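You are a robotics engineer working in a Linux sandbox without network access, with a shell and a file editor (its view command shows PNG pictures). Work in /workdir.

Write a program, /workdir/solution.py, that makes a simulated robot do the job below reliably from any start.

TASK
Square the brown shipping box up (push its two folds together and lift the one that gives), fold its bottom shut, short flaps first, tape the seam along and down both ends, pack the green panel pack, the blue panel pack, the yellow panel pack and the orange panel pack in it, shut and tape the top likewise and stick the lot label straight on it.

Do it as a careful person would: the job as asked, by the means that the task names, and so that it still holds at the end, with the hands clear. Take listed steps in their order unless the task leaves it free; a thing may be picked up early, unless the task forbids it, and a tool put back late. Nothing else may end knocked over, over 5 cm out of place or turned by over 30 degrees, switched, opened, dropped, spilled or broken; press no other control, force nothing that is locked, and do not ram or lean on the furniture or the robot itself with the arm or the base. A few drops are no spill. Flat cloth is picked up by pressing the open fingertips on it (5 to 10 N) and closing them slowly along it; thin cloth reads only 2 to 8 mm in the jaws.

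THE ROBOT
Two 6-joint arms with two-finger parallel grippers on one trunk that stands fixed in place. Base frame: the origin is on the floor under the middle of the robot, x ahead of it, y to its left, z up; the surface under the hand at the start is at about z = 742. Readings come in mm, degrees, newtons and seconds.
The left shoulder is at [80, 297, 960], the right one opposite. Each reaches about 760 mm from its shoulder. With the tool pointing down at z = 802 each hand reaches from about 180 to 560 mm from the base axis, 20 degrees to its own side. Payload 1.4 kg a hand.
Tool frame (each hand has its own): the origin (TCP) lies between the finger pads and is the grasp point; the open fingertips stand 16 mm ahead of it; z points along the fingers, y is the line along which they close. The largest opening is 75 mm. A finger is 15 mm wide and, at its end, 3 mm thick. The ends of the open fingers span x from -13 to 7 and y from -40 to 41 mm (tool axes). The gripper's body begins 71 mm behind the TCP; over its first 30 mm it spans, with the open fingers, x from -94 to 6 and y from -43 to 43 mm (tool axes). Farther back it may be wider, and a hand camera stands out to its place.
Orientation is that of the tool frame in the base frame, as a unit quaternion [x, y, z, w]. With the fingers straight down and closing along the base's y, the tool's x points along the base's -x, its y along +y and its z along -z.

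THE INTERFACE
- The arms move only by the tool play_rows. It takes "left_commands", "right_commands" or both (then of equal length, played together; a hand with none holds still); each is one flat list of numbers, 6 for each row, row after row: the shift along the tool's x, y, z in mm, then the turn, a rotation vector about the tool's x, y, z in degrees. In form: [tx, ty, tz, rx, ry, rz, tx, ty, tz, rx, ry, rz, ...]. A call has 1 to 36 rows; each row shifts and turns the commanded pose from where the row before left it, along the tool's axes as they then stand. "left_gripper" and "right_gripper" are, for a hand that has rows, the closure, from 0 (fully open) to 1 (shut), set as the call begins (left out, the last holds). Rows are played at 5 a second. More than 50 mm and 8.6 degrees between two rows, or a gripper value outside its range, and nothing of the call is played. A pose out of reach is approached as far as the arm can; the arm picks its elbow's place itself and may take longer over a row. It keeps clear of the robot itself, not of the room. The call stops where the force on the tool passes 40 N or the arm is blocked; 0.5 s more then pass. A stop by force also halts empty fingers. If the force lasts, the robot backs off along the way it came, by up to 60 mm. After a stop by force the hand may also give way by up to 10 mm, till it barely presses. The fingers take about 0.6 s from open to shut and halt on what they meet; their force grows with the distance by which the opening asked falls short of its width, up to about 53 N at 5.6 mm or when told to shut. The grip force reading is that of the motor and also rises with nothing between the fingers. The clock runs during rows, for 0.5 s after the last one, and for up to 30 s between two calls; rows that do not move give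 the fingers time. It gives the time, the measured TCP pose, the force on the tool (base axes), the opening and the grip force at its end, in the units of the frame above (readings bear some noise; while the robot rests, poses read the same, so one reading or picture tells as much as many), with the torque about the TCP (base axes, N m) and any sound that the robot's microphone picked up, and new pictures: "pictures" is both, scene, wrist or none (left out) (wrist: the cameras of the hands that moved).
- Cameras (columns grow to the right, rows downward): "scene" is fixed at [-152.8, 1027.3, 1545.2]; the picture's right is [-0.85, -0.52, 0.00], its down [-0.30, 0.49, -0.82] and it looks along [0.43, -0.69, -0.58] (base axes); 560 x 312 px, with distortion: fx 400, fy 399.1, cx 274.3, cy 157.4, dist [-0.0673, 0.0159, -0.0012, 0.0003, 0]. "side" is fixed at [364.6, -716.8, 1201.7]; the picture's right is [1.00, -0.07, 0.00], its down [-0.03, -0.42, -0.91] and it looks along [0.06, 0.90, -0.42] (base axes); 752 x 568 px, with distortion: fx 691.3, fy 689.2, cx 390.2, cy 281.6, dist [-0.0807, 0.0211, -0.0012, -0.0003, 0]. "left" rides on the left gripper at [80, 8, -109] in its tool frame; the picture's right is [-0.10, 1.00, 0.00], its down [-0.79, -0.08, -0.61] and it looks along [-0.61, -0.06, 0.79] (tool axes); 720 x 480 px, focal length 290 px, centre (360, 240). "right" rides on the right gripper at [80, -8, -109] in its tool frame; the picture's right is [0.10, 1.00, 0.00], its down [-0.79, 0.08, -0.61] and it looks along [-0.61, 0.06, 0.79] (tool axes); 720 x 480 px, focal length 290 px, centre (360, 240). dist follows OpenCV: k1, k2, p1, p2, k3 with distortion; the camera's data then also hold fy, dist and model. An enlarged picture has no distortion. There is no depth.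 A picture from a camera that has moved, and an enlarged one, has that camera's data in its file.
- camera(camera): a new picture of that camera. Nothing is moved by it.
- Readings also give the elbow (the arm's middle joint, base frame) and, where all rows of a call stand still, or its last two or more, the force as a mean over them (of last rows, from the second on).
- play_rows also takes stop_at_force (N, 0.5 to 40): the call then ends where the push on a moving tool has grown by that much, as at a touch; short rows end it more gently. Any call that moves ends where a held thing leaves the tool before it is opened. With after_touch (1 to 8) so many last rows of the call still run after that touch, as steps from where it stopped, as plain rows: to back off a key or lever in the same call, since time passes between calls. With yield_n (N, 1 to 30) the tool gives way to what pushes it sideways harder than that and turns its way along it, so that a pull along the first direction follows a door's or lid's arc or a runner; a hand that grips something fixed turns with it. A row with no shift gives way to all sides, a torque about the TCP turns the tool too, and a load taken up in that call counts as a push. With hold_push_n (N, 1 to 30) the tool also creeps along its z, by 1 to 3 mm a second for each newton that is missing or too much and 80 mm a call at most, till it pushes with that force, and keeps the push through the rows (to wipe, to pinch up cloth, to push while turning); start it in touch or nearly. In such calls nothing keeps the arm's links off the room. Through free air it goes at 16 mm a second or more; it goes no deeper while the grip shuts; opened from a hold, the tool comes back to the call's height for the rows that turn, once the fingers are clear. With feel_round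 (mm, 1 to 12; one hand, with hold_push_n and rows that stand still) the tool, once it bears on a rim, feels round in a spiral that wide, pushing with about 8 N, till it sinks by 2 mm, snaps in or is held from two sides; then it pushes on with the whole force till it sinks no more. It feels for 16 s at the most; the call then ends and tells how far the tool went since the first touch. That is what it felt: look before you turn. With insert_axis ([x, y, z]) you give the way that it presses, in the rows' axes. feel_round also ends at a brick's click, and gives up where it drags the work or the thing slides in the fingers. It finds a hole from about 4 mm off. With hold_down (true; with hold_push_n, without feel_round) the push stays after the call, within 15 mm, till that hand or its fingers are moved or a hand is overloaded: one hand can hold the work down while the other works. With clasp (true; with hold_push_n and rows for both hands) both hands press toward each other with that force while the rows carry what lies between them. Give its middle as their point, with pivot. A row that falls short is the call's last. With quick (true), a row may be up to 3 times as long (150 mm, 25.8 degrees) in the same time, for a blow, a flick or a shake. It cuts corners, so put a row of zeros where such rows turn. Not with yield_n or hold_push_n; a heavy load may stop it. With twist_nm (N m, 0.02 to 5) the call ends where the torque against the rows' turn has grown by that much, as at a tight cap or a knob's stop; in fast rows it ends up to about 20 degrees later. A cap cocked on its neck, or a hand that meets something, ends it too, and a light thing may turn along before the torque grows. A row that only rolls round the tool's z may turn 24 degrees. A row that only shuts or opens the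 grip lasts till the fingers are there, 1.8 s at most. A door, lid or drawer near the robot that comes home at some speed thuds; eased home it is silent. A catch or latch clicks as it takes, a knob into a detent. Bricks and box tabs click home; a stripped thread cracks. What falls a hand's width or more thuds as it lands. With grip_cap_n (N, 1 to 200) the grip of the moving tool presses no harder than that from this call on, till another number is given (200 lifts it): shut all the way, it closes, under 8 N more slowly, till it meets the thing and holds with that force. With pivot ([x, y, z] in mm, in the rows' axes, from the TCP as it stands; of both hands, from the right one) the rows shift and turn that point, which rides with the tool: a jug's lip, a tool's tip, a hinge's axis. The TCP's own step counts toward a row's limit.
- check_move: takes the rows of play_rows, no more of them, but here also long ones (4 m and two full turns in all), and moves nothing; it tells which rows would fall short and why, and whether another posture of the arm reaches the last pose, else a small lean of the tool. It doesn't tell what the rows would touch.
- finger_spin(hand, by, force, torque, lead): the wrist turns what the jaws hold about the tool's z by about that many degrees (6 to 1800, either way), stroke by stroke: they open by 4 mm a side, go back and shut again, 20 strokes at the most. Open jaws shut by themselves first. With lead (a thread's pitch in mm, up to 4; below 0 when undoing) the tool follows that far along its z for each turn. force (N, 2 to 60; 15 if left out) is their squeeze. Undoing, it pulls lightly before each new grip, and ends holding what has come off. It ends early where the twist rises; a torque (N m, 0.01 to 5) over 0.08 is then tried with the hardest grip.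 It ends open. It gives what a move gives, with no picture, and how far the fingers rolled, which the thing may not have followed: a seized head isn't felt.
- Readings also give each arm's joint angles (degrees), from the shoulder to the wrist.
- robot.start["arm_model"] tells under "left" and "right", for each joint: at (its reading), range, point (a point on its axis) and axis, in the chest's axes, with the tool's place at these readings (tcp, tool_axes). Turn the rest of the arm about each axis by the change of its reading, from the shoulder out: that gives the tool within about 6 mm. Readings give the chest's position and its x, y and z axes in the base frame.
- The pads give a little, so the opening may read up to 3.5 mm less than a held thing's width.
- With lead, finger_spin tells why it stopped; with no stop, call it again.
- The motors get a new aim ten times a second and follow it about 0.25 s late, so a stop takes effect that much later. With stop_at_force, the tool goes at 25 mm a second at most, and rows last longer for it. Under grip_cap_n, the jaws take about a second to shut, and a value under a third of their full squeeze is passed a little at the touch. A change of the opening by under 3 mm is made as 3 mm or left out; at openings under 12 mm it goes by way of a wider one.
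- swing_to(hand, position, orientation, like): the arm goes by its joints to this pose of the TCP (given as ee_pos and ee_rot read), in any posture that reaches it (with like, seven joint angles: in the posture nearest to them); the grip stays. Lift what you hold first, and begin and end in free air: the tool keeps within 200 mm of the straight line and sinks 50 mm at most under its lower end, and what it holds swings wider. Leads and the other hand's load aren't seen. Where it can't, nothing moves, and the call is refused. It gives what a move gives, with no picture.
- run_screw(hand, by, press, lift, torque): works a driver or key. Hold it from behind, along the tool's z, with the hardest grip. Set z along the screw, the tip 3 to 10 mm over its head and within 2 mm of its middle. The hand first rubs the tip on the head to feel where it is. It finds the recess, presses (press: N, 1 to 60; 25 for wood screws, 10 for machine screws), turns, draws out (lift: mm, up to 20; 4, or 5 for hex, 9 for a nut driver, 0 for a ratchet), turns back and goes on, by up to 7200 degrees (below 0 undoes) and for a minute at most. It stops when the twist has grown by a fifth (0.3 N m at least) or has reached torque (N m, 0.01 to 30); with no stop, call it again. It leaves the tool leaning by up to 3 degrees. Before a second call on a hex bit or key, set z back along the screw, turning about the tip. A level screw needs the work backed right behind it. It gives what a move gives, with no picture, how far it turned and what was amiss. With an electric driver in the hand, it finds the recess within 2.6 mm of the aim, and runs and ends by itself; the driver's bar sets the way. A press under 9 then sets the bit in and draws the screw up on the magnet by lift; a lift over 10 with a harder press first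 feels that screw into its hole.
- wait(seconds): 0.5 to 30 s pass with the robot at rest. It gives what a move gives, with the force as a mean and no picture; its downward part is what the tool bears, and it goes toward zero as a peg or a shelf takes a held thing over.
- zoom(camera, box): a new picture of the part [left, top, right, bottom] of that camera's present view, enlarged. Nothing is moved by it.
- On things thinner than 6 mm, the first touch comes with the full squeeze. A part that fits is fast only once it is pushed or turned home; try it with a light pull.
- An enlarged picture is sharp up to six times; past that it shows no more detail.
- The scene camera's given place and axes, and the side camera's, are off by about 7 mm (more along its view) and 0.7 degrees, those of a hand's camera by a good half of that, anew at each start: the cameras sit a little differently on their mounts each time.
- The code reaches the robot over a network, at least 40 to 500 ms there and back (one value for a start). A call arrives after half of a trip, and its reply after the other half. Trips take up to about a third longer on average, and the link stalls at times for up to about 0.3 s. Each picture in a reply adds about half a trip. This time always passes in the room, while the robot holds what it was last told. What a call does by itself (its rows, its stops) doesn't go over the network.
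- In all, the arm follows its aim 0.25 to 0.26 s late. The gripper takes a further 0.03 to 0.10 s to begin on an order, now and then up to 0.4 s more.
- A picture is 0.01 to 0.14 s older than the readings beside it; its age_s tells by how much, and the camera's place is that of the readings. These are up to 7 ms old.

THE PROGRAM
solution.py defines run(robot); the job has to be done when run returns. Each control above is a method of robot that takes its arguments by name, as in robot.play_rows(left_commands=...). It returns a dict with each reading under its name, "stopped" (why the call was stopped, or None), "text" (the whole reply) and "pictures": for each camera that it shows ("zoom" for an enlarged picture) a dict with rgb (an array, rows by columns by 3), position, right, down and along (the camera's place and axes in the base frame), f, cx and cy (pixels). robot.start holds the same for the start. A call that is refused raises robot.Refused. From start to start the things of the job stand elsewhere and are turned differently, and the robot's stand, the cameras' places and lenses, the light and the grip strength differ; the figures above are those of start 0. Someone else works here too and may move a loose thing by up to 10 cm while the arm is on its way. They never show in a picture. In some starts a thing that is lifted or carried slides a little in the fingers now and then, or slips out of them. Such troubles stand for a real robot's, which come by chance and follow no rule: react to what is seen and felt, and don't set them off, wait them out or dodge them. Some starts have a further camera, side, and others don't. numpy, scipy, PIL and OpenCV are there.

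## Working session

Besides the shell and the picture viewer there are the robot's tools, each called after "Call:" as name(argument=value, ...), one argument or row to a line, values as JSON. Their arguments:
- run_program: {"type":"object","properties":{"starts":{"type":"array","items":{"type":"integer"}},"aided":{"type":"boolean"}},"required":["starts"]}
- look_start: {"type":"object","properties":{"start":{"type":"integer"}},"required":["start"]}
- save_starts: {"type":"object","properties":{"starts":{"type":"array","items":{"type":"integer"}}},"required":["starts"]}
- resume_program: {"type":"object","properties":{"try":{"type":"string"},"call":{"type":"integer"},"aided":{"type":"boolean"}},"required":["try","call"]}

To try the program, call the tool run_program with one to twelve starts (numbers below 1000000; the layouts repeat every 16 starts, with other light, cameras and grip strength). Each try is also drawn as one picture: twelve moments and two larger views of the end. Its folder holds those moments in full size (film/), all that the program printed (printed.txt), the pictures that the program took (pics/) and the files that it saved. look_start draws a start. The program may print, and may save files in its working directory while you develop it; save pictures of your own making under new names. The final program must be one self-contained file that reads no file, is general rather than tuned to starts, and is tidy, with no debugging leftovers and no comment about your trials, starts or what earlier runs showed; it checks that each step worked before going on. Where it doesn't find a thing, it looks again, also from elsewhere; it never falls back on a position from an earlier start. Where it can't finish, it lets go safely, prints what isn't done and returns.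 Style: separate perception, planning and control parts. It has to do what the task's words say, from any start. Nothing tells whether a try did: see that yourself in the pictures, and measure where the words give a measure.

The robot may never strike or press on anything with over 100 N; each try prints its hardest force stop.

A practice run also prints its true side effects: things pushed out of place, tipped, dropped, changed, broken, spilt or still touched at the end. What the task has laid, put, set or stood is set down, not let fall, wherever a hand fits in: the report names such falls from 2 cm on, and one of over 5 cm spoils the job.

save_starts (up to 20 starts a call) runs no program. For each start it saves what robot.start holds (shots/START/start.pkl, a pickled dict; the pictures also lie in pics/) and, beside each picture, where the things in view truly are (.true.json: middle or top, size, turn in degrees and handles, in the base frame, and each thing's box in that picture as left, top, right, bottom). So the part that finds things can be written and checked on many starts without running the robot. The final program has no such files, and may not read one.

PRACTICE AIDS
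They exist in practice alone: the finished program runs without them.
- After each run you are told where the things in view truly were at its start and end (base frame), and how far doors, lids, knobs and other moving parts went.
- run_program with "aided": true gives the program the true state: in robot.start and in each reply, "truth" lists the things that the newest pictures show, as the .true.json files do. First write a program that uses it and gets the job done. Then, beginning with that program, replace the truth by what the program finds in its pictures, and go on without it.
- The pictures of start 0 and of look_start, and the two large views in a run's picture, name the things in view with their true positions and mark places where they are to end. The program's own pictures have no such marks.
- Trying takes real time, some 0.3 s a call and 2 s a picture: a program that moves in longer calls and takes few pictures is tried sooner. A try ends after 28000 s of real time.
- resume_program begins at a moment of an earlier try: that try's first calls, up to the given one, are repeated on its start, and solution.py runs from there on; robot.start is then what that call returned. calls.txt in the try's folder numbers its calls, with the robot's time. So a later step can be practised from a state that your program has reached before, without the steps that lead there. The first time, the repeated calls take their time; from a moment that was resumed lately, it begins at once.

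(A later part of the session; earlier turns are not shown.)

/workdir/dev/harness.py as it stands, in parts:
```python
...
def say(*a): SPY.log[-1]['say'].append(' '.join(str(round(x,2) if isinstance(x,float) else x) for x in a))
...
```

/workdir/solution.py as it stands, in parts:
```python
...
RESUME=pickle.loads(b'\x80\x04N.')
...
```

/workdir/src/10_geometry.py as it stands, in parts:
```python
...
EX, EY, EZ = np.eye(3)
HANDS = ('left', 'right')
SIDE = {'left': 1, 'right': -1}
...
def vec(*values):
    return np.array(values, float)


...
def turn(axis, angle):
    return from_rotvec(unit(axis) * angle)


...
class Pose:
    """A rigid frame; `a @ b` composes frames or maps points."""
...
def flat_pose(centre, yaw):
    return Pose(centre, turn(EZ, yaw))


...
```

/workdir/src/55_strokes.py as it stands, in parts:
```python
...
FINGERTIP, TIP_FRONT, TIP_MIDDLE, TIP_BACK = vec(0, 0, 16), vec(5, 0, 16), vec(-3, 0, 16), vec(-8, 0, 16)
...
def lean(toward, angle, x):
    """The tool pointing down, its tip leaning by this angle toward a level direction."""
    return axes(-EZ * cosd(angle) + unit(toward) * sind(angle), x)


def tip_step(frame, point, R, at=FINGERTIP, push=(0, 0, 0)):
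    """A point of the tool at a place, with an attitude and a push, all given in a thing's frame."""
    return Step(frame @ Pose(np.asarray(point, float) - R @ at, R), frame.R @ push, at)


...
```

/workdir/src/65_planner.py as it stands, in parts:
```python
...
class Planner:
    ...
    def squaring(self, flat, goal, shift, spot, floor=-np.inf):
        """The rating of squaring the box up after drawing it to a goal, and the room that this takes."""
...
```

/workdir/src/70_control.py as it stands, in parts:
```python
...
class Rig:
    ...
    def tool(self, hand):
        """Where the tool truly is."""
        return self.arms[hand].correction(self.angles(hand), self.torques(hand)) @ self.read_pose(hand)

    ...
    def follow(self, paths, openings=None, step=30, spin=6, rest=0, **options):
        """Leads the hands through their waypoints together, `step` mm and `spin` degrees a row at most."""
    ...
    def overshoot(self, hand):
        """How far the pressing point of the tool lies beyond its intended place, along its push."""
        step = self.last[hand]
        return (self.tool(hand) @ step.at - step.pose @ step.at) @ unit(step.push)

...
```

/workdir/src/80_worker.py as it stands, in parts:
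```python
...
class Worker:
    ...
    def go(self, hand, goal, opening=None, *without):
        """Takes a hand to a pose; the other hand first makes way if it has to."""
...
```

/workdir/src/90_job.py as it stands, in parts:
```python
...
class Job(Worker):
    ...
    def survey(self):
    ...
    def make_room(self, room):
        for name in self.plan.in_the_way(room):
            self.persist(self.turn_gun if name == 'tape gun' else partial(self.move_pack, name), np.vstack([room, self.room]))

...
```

Call:
resume_program(
  try="062_start32",
  call=57,
  aided=true,
)

```text
start 32: the program ran to its end; ended at 258 s after 88 calls; force stops 0; side effects: none; picture: runs/064_start32/film.png
truly, at the start (base frame, mm): brown shipping box middle [430.0, 105.0, 744.0], turned -94.0 degrees; green panel pack middle [298.0, 418.0, 760.0], turned -43.0 degrees; brown shipping box inside top [385.0, 108.0, 820.0], turned -94.0 degrees; blue panel pack middle [335.0, 299.0, 760.0], turned 27.0 degrees; yellow panel pack middle [322.0, -218.0, 761.0], turned -16.0 degrees; orange panel pack middle [494.0, -202.0, 760.0], turned 10.0 degrees; lot label middle [397.0, 425.0, 815.0], turned -84.0 degrees; brown shipping box left bottom flap middle [348.0, 147.0, 750.0], turned to 0.0 degrees (shut 90.0, open 0.0); brown shipping box back bottom flap middle [330.0, -38.0, 753.0], turned to 0.0 degrees (shut 90.0, open 0.0); brown shipping box front bottom flap middle [341.0, 112.0, 744.0], turned to 0.0 degrees (shut 90.0, open 0.0); brown shipping box right bottom flap middle [331.0, -73.0, 746.0], turned to -0.0 degrees (shut 90.0, open 0.0); brown shipping box left wall middle [433.0, 140.0, 750.0], turned to 2.0 degrees (shut 90.0, open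 0.0); brown shipping box back wall middle [418.0, -44.0, 753.0], turned to 178.0 degrees (shut 90.0, open 0.0); brown shipping box right wall middle [415.0, -80.0, 746.0], turned to 2.0 degrees (shut 90.0, open 0.0); label feeder middle [434.0, 429.0, 777.0], turned -84.0 degrees; brown shipping box left top flap middle [517.0, 133.0, 750.0], turned to 0.0 degrees (shut 90.0, open 0.0)
truly, at the end (base frame, mm): brown shipping box middle [430.0, 65.0, 744.0], turned -91.0 degrees; green panel pack middle [298.0, 418.0, 760.0], turned -43.0 degrees; brown shipping box inside top [385.0, 66.0, 820.0], turned -91.0 degrees; blue panel pack middle [335.0, 299.0, 760.0], turned 27.0 degrees; yellow panel pack middle [321.0, -219.0, 761.0], turned -15.0 degrees; orange panel pack middle [498.0, -442.0, 760.0], turned -17.0 degrees; lot label middle [397.0, 425.0, 815.0], turned -84.0 degrees; brown shipping box right wall middle [425.0, -120.0, 746.0], turned to 2.0 degrees (shut 90.0, open 0.0); brown shipping box left wall middle [431.0, 100.0, 750.0], turned to 2.0 degrees (shut 90.0, open 0.0); red tape gun middle [452.0, -331.0, 769.0], turned 6.0 degrees; brown shipping box right bottom flap middle [341.0, -118.0, 746.0], turned to -0.0 degrees (shut 90.0, open 0.0); brown shipping box left bottom flap middle [346.0, 102.0, 750.0], turned to 0.0 degrees (shut 90.0, open 0.0); brown shipping box right top flap middle [510.0, -122.0, 746.0], turned to -0.0 degrees (shut 90.0, open 0.0); brown shipping box left top flap middle [516.0, 98.0, 750.0], turned to 0.0 degrees (shut 90.0, open 0.0); brown shipping box back wall middle [426.0, -85.0, 753.0], turned to 178.0 degrees (shut 90.0, open 0.0); brown shipping box back bottom flap middle [338.0, -83.0, 753.0], turned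 to -0.0 degrees (shut 90.0, open 0.0)
truly, parts that move: brown shipping box left bottom flap turns from 90 (shut) to 0 (open) degrees: 0 at the start, 0 to 0 on the way, 0 at the end; brown shipping box back bottom flap turns from 90 (shut) to 0 (open) degrees: 0 at the start, 0 to 0 on the way, -0 at the end; brown shipping box front bottom flap turns from 90 (shut) to 0 (open) degrees: 0 at the start, 0 to 0 on the way, 0 at the end; brown shipping box right bottom flap turns from 90 (shut) to 0 (open) degrees: -0 at the start, -0 to -0 on the way, -0 at the end; brown shipping box left wall turns from 90 (shut) to 0 (open) degrees: 2 at the start, 2 to 9.7 on the way, 2 at the end; brown shipping box back wall turns from 90 (shut) to 0 (open) degrees: 178 at the start, 170.3 to 178 on the way, 178 at the end; brown shipping box right wall turns from 90 (shut) to 0 (open) degrees: 2 at the start, 2 to 9.7 on the way, 2 at the end; brown shipping box left top flap turns from 90 (shut) to 0 (open) degrees: 0 at the start, 0 to 0 on the way, 0 at the end
[61] {'left': (30, 12, 15), 'right': (30, 12, 15)} [3.3, 1.6]
[69] z3 1:2(1.2) 4:2(3.1) 4:2[12] 6:2 8:2 10:2 13:2 ov 4 -1
[78] z4 1:2(4.5) 4:2(4.5) 4:2[14] 6:2 8:2 10:2 13:2 ov 0 3
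[87] z6 1:2(7.0) 4:2(8.0) 4:2[11] 6:2 8:2 10:3 13:8 ov 0 3
[96] z7 1:2(9.7) 4:2(9.6) 4:2[13] 6:2 8:2 10:2 13:9 ov -0 4
[105] z9 1:2(10.0) 4:2(9.7) 4:2[12] 6:2 8:2 10:2 13:10 ov 0 4
[109] {'left': (45, 12, 15), 'right': (30, 12, 15)} [4.0, 1.3]
[117] z3 1:2(3.9) 4:2(3.6) 4:2[12] 6:2 8:2 10:2 13:2 ov 1 3
[126] z4 1:2(4.1) 4:2(3.7) 4:2[14] 6:2 8:2 10:2 13:2 ov 0 4
[135] z6 1:2(6.5) 4:2(5.9) 4:2[12] 6:2 8:2 10:2 13:2 ov -0 4
[144] z7 1:2(6.7) 4:2(6.5) 4:2[11] 6:2 8:2 10:3 13:8 ov 1 4
```

```bash
cd /workdir && cat > dev/x1.py <<'E'
def tflat():
    t=SPY.truth['box inside']; return flat_pose((*t['top'][:2],742),t['yaw'])@Pose((0,44.5,0))
def main(job):
    if not RESUME: job.survey()
    SPY.step=1; rig=job.rig; SPY.camera(camera='scene'); job.make_room(job.plan.squaring(job.scene['box'].pose,job.scene['box'].pose,0,job.spot)[1]); say('STEP 1 x')
    def at(B,h,away,z,att,F=0,down=0):
        lam,roll,yaw=att; n=SIDE[h]*EX
        return tip_step(B,vec(-110 if h=='left' else 260,0,z)-n*away,turn(EZ,yaw*SIDE[h])@turn(EX,roll)@lean(n,lam,-EY),TIP_FRONT,n*F-EZ*down)
    for A,zs in ((dict(left=(45,12,15),right=(30,12,15)),((0,0,60),(0,4,60),(0,8,60),(0,8,18),(0,11,18),(0,12.5,18),(2.5,8,18),(2.5,4,18))),(dict(left=(25,12,15),right=(30,12,15)),((0,4,18),(0,8,18),(3,4,18),(3,8,18))),(dict(left=(35,12,15),right=(15,12,15)),((0,0,18),(0,4,18),(0,8,18))),(dict(left=(35,12,15),right=(2,0,0)),((0,0,18),(0,4,18),(0,0,60)))):
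        B=tflat(); job.scene['box'].pose=B
        for h in HANDS: job.go(h,at(B,h,15,25,A[h]),0)
        rig.follow({h:[at(B,h,15,0,A[h]),at(B,h,15,0,A[h],0,4)] for h in HANDS},step=7,rest=1)
        fl={h:-rig.overshoot(h) for h in HANDS}; print(A,[round(float(x),1) for x in fl.values()])
        for zl,zr,lift in zs:
            B=tflat(); Z=dict(left=fl['left']+zl,right=fl['right']+zr); D=dict(left=zl==0,right=0)
            rig.follow({h:[at(B,h,12,Z[h],A[h],0,D[h])] for h in HANDS},step=7)
            o='zl%g zr%g lift%d'%(zl,zr,lift)
            for k,F in enumerate((4,4,6,8,10,12,14,17)):
                rig.follow({h:[at(B,h,2,Z[h],A[h],1,D[h])]*(k==0)+[at(B,h,2-(k>0)*lift**2/740*(h=='right'),Z[h]+(lift if h=='right' and k else 0),A[h],F,D[h])] for h in HANDS},step=4)
                T=SPY.truth
                if k==0: o+='(%.1f %.1f)'%tuple((rig.tool(h)@TIP_FRONT)[2]-742-fl[h] for h in HANDS)
                if k==1: o+='[%.0f]'%(T['box right wall']['centre'][2]-746)
                if T['box right wall']['now']>2.4: o+=' %d:%.0f'%(F,T['box right wall']['now'])
                if T['box right wall']['now']>5.5 or rig.overshoot('left')+rig.overshoot('right')>12: break
            print(o,'ov %.0f %.0f'%(rig.overshoot('left'),rig.overshoot('right')))
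            rig.follow({h:[at(B,h,2,Z[h],A[h],4),at(B,h,2,Z[h],A[h]),at(B,h,15,Z[h],A[h])] for h in HANDS},step=7)
            if SPY.truth['box right wall']['now']>2.3: print('rest',SPY.truth['box right wall']['now'])
E
./build.py 62_32@1 dev/x1.py
```

```text
resume 062_start32 call 57 step 1
```

Call:
resume_program(
  try="062_start32",
  call=57,
  aided=true,
)

```text
start 32: the program ran to its end; ended at 277 s after 82 calls; force stops 0; side effects: none; picture: runs/065_start32/film.png
truly, at the start (base frame, mm): brown shipping box middle [430.0, 105.0, 744.0], turned -94.0 degrees; green panel pack middle [298.0, 418.0, 760.0], turned -43.0 degrees; brown shipping box inside top [385.0, 108.0, 820.0], turned -94.0 degrees; blue panel pack middle [335.0, 299.0, 760.0], turned 27.0 degrees; yellow panel pack middle [322.0, -218.0, 761.0], turned -16.0 degrees; orange panel pack middle [494.0, -202.0, 760.0], turned 10.0 degrees; lot label middle [397.0, 425.0, 815.0], turned -84.0 degrees; brown shipping box left bottom flap middle [348.0, 147.0, 750.0], turned to 0.0 degrees (shut 90.0, open 0.0); brown shipping box back bottom flap middle [330.0, -38.0, 753.0], turned to 0.0 degrees (shut 90.0, open 0.0); brown shipping box front bottom flap middle [341.0, 112.0, 744.0], turned to 0.0 degrees (shut 90.0, open 0.0); brown shipping box right bottom flap middle [331.0, -73.0, 746.0], turned to -0.0 degrees (shut 90.0, open 0.0); brown shipping box left wall middle [433.0, 140.0, 750.0], turned to 2.0 degrees (shut 90.0, open 0.0); brown shipping box back wall middle [418.0, -44.0, 753.0], turned to 178.0 degrees (shut 90.0, open 0.0); brown shipping box right wall middle [415.0, -80.0, 746.0], turned to 2.0 degrees (shut 90.0, open 0.0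); label feeder middle [434.0, 429.0, 777.0], turned -84.0 degrees; brown shipping box left top flap middle [517.0, 133.0, 750.0], turned to 0.0 degrees (shut 90.0, open 0.0)
truly, at the end (base frame, mm): brown shipping box middle [433.0, 73.0, 744.0], turned -92.0 degrees; green panel pack middle [298.0, 418.0, 760.0], turned -43.0 degrees; brown shipping box inside top [389.0, 74.0, 820.0], turned -92.0 degrees; blue panel pack middle [335.0, 299.0, 760.0], turned 27.0 degrees; yellow panel pack middle [320.0, -220.0, 760.0], turned -13.0 degrees; orange panel pack middle [498.0, -442.0, 760.0], turned -17.0 degrees; lot label middle [397.0, 425.0, 815.0], turned -84.0 degrees; brown shipping box right wall middle [428.0, -112.0, 752.0], turned to 6.4 degrees (shut 90.0, open 0.0); brown shipping box left wall middle [434.0, 109.0, 756.0], turned to 6.4 degrees (shut 90.0, open 0.0); brown shipping box right top flap middle [513.0, -114.0, 752.0], turned to -0.0 degrees (shut 90.0, open 0.0); brown shipping box left top flap middle [519.0, 106.0, 756.0], turned to 0.0 degrees (shut 90.0, open 0.0); brown shipping box back wall middle [429.0, -76.0, 764.0], turned to 173.6 degrees (shut 90.0, open 0.0); brown shipping box right bottom flap middle [343.0, -109.0, 752.0], turned to -0.0 degrees (shut 90.0, open 0.0); brown shipping box left bottom flap middle [349.0, 111.0, 756.0], turned to 0.0 degrees (shut 90.0, open 0.0); red tape gun middle [452.0, -331.0, 769.0], turned 6.0 degrees; brown shipping box back top flap middle [518.0, -78.0, 764.0], turned to 0.0 degrees (shut 90.0, open 0.0)
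truly, parts that move: brown shipping box left bottom flap turns from 90 (shut) to 0 (open) degrees: 0 at the start, 0 to 0 on the way, 0 at the end; brown shipping box back bottom flap turns from 90 (shut) to 0 (open) degrees: 0 at the start, 0 to 0 on the way, 0 at the end; brown shipping box front bottom flap turns from 90 (shut) to 0 (open) degrees: 0 at the start, 0 to 0 on the way, 0 at the end; brown shipping box right bottom flap turns from 90 (shut) to 0 (open) degrees: -0 at the start, -0 to -0 on the way, -0 at the end; brown shipping box left wall turns from 90 (shut) to 0 (open) degrees: 2 at the start, 2 to 30 on the way, 6.4 at the end; brown shipping box back wall turns from 90 (shut) to 0 (open) degrees: 178 at the start, 150 to 178 on the way, 173.6 at the end; brown shipping box right wall turns from 90 (shut) to 0 (open) degrees: 2 at the start, 2 to 30 on the way, 6.4 at the end; brown shipping box left top flap turns from 90 (shut) to 0 (open) degrees: 0 at the start, 0 to 0 on the way, 0 at the end
[61] {'left': (45, 12, 15), 'right': (30, 12, 15)} [4.1, 2.3]
[70] zl0 zr0 lift60(1.8 -0.0)[45] ov 6 1
[78] zl0 zr4 lift60(-0.8 6.2)[45] 10:5 12:30 ov 5 13
[79] rest 3.0
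[82] zl0 zr8 lift60(-1.2 13.1) 4:3[39] 4:15 ov 1 5
[83] rest 4.3
[86] zl0 zr8 lift18(-1.0 13.4) 4:4[11] 4:10 ov 0 4
[87] rest 3.9
[90] zl0 zr11 lift18(-1.3 17.3) 4:5[11] 4:10 ov 0 3
[91] rest 5.6
[93] zl0 zr12.5 lift18(-1.0 19.0) 4:6 ov 0 3
[94] rest 5.8
[96] zl2.5 zr8 lift18(4.9 14.4) 4:6 ov 2 2
[97] rest 6.5
[99] zl2.5 zr4 lift18(5.6 10.0) 4:7 ov 3 4
[100] rest 6.6
[103] {'left': (25, 12, 15), 'right': (30, 12, 15)} [3.6, 1.5]
[105] zl0 zr4 lift18(-0.6 8.1) 4:7 ov 1 4
[106] rest 6.9
[108] zl0 zr8 lift18(-1.1 11.1) 4:7 ov 0 4
[109] rest 7.3
[111] zl3 zr4 lift18(11.1 11.9) 4:8 ov 18 15
[112] rest 6.1
[114] zl3 zr8 lift18(11.1 15.0) 4:7 ov 19 15
[115] rest 5.5
[118] {'left': (35, 12, 15), 'right': (15, 12, 15)} [3.8, 0.8]
[120] zl0 zr0 lift18(-0.9 4.5) 4:6 ov -1 4
[121] rest 6.2
[123] zl0 zr4 lift18(-1.1 6.2) 4:6 ov -1 4
[124] rest 6.6
[126] zl0 zr8 lift18(-0.9 10.5) 4:7 ov -1 3
[127] rest 6.5
[130] {'left': (35, 12, 15), 'right': (2, 0, 0)} [3.4, -0.1]
[132] zl0 zr0 lift18(-0.6 5.2) 4:7 ov -3 3
[133] rest 6.5
[135] zl0 zr4 lift18(-0.5 7.4) 4:7 ov -3 3
[136] rest 6.6
[138] zl0 zr0 lift60(-0.6 4.1) 4:6 ov -2 2
[139] rest 6.4
```

```bash
cd /workdir && python3 - <<'E'
s=open('dev/x1.py').read()
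a=s.index("((dict(left=(45,12,15)"); b=s.index(":\n        B=tflat(); job.scene")
s=s[:a]+"((dict(left=(45,12,15),right=(2,0,0)),((0,1,18),(0,5,18),(0,8,18))),(dict(left=(45,12,15),right=(-8,0,0)),((0,1,18),(0,5,18))),(dict(left=(45,12,15),right=(12,0,0)),((0,1,18),(0,5,18),(0,8,18))),(dict(left=(45,0,0),right=(30,12,15)),((0,8,18),)),(dict(left=(45,12,15),right=(30,12,15)),((0,11,18),(0,12.5,18),(2,8,18))))"+s[b:]
open('dev/x1.py','w').write(s)
E
./build.py 62_32@1 dev/x1.py
```

```text
resume 062_start32 call 57 step 1
```

Call:
resume_program(
  try="062_start32",
  call=57,
  aided=true,
)

```text
start 32: the program ran to its end; ended at 315 s after 109 calls; force stops 0; side effects: none; picture: runs/066_start32/film.png
truly, at the start (base frame, mm): brown shipping box middle [430.0, 105.0, 744.0], turned -94.0 degrees; green panel pack middle [298.0, 418.0, 760.0], turned -43.0 degrees; brown shipping box inside top [385.0, 108.0, 820.0], turned -94.0 degrees; blue panel pack middle [335.0, 299.0, 760.0], turned 27.0 degrees; yellow panel pack middle [322.0, -218.0, 761.0], turned -16.0 degrees; orange panel pack middle [494.0, -202.0, 760.0], turned 10.0 degrees; lot label middle [397.0, 425.0, 815.0], turned -84.0 degrees; brown shipping box left bottom flap middle [348.0, 147.0, 750.0], turned to 0.0 degrees (shut 90.0, open 0.0); brown shipping box back bottom flap middle [330.0, -38.0, 753.0], turned to 0.0 degrees (shut 90.0, open 0.0); brown shipping box front bottom flap middle [341.0, 112.0, 744.0], turned to 0.0 degrees (shut 90.0, open 0.0); brown shipping box right bottom flap middle [331.0, -73.0, 746.0], turned to -0.0 degrees (shut 90.0, open 0.0); brown shipping box left wall middle [433.0, 140.0, 750.0], turned to 2.0 degrees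 (shut 90.0, open 0.0); brown shipping box back wall middle [418.0, -44.0, 753.0], turned to 178.0 degrees (shut 90.0, open 0.0); brown shipping box right wall middle [415.0, -80.0, 746.0], turned to 2.0 degrees (shut 90.0, open 0.0); label feeder middle [434.0, 429.0, 777.0], turned -84.0 degrees; brown shipping box left top flap middle [517.0, 133.0, 750.0], turned to 0.0 degrees (shut 90.0, open 0.0)
truly, at the end (base frame, mm): green panel pack middle [298.0, 418.0, 760.0], turned -43.0 degrees; brown shipping box inside top [384.0, 52.0, 820.0], turned -96.0 degrees; blue panel pack middle [335.0, 299.0, 760.0], turned 27.0 degrees; yellow panel pack middle [319.0, -229.0, 760.0], turned -8.0 degrees; orange panel pack middle [498.0, -442.0, 760.0], turned -17.0 degrees; lot label middle [397.0, 425.0, 815.0], turned -84.0 degrees; brown shipping box left wall middle [432.0, 83.0, 750.0], turned to 2.0 degrees (shut 90.0, open 0.0); brown shipping box right wall middle [410.0, -137.0, 746.0], turned to 2.0 degrees (shut 90.0, open 0.0); red tape gun middle [452.0, -331.0, 769.0], turned 6.0 degrees; brown shipping box left bottom flap middle [347.0, 91.0, 750.0], turned to 0.0 degrees (shut 90.0, open 0.0); brown shipping box left top flap middle [516.0, 74.0, 750.0], turned to 0.1 degrees (shut 90.0, open 0.0); brown shipping box right top flap middle [495.0, -145.0, 746.0], turned to -0.0 degrees (shut 90.0, open 0.0); brown shipping box right bottom flap middle [326.0, -128.0, 746.0], turned to 0.2 degrees (shut 90.0, open 0.0); brown shipping box back wall middle [414.0, -102.0, 753.0], turned to 178.0 degrees (shut 90.0, open 0.0); brown shipping box front bottom flap middle [340.0, 56.0, 744.0], turned to 0.1 degrees (shut 90.0, open 0.0); brown shipping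 box front top flap middle [517.0, 39.0, 744.0], turned to 0.0 degrees (shut 90.0, open 0.0)
truly, parts that move: brown shipping box left bottom flap turns from 90 (shut) to 0 (open) degrees: 0 at the start, 0 to 0 on the way, 0 at the end; brown shipping box back bottom flap turns from 90 (shut) to 0 (open) degrees: 0 at the start, 0 to 0 on the way, -0 at the end; brown shipping box front bottom flap turns from 90 (shut) to 0 (open) degrees: 0 at the start, 0 to 0.1 on the way, 0.1 at the end; brown shipping box right bottom flap turns from 90 (shut) to 0 (open) degrees: -0 at the start, -0 to 0.2 on the way, 0.2 at the end; brown shipping box left wall turns from 90 (shut) to 0 (open) degrees: 2 at the start, 2 to 9.7 on the way, 2 at the end; brown shipping box back wall turns from 90 (shut) to 0 (open) degrees: 178 at the start, 170.3 to 178 on the way, 178 at the end; brown shipping box right wall turns from 90 (shut) to 0 (open) degrees: 2 at the start, 2 to 9.7 on the way, 2 at the end; brown shipping box left top flap turns from 90 (shut) to 0 (open) degrees: 0 at the start, 0 to 0.1 on the way, 0.1 at the end
[61] {'left': (45, 12, 15), 'right': (2, 0, 0)} [4.1, 1.5]
[70] zl0 zr1 lift18(-1.3 3.4)[9] ov -1 2
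[80] zl0 zr5 lift18(-1.1 7.3)[10] ov -0 1
[90] zl0 zr8 lift18(-1.3 10.8)[11] 17:9 ov 1 1
[94] {'left': (45, 12, 15), 'right': (-8, 0, 0)} [3.8, -0.3]
[103] zl0 zr1 lift18(-0.8 4.3)[9] 17:7 ov -0 1
[113] zl0 zr5 lift18(-0.8 7.7)[10] ov -0 1
[117] {'left': (45, 12, 15), 'right': (12, 0, 0)} [4.0, 0.1]
[126] zl0 zr1 lift18(-0.9 2.9)[11] ov 1 1
[134] zl0 zr5 lift18(-0.9 7.8)[10] 12:8 ov 1 2
[142] zl0 zr8 lift18(-0.6 8.5)[13] 12:9 ov 1 3
[146] {'left': (45, 0, 0), 'right': (30, 12, 15)} [3.3, 1.3]
[153] zl0 zr8 lift18(-0.9 9.1)[13] 10:5 12:10 ov 2 3
[157] {'left': (45, 12, 15), 'right': (30, 12, 15)} [4.2, 1.3]
[159] zl0 zr11 lift18(1.0 16.6) ov 7 11
[162] zl0 zr12.5 lift18(1.1 20.0) ov 8 15
[165] zl2 zr8 lift18(10.2 16.2) ov 15 14
```

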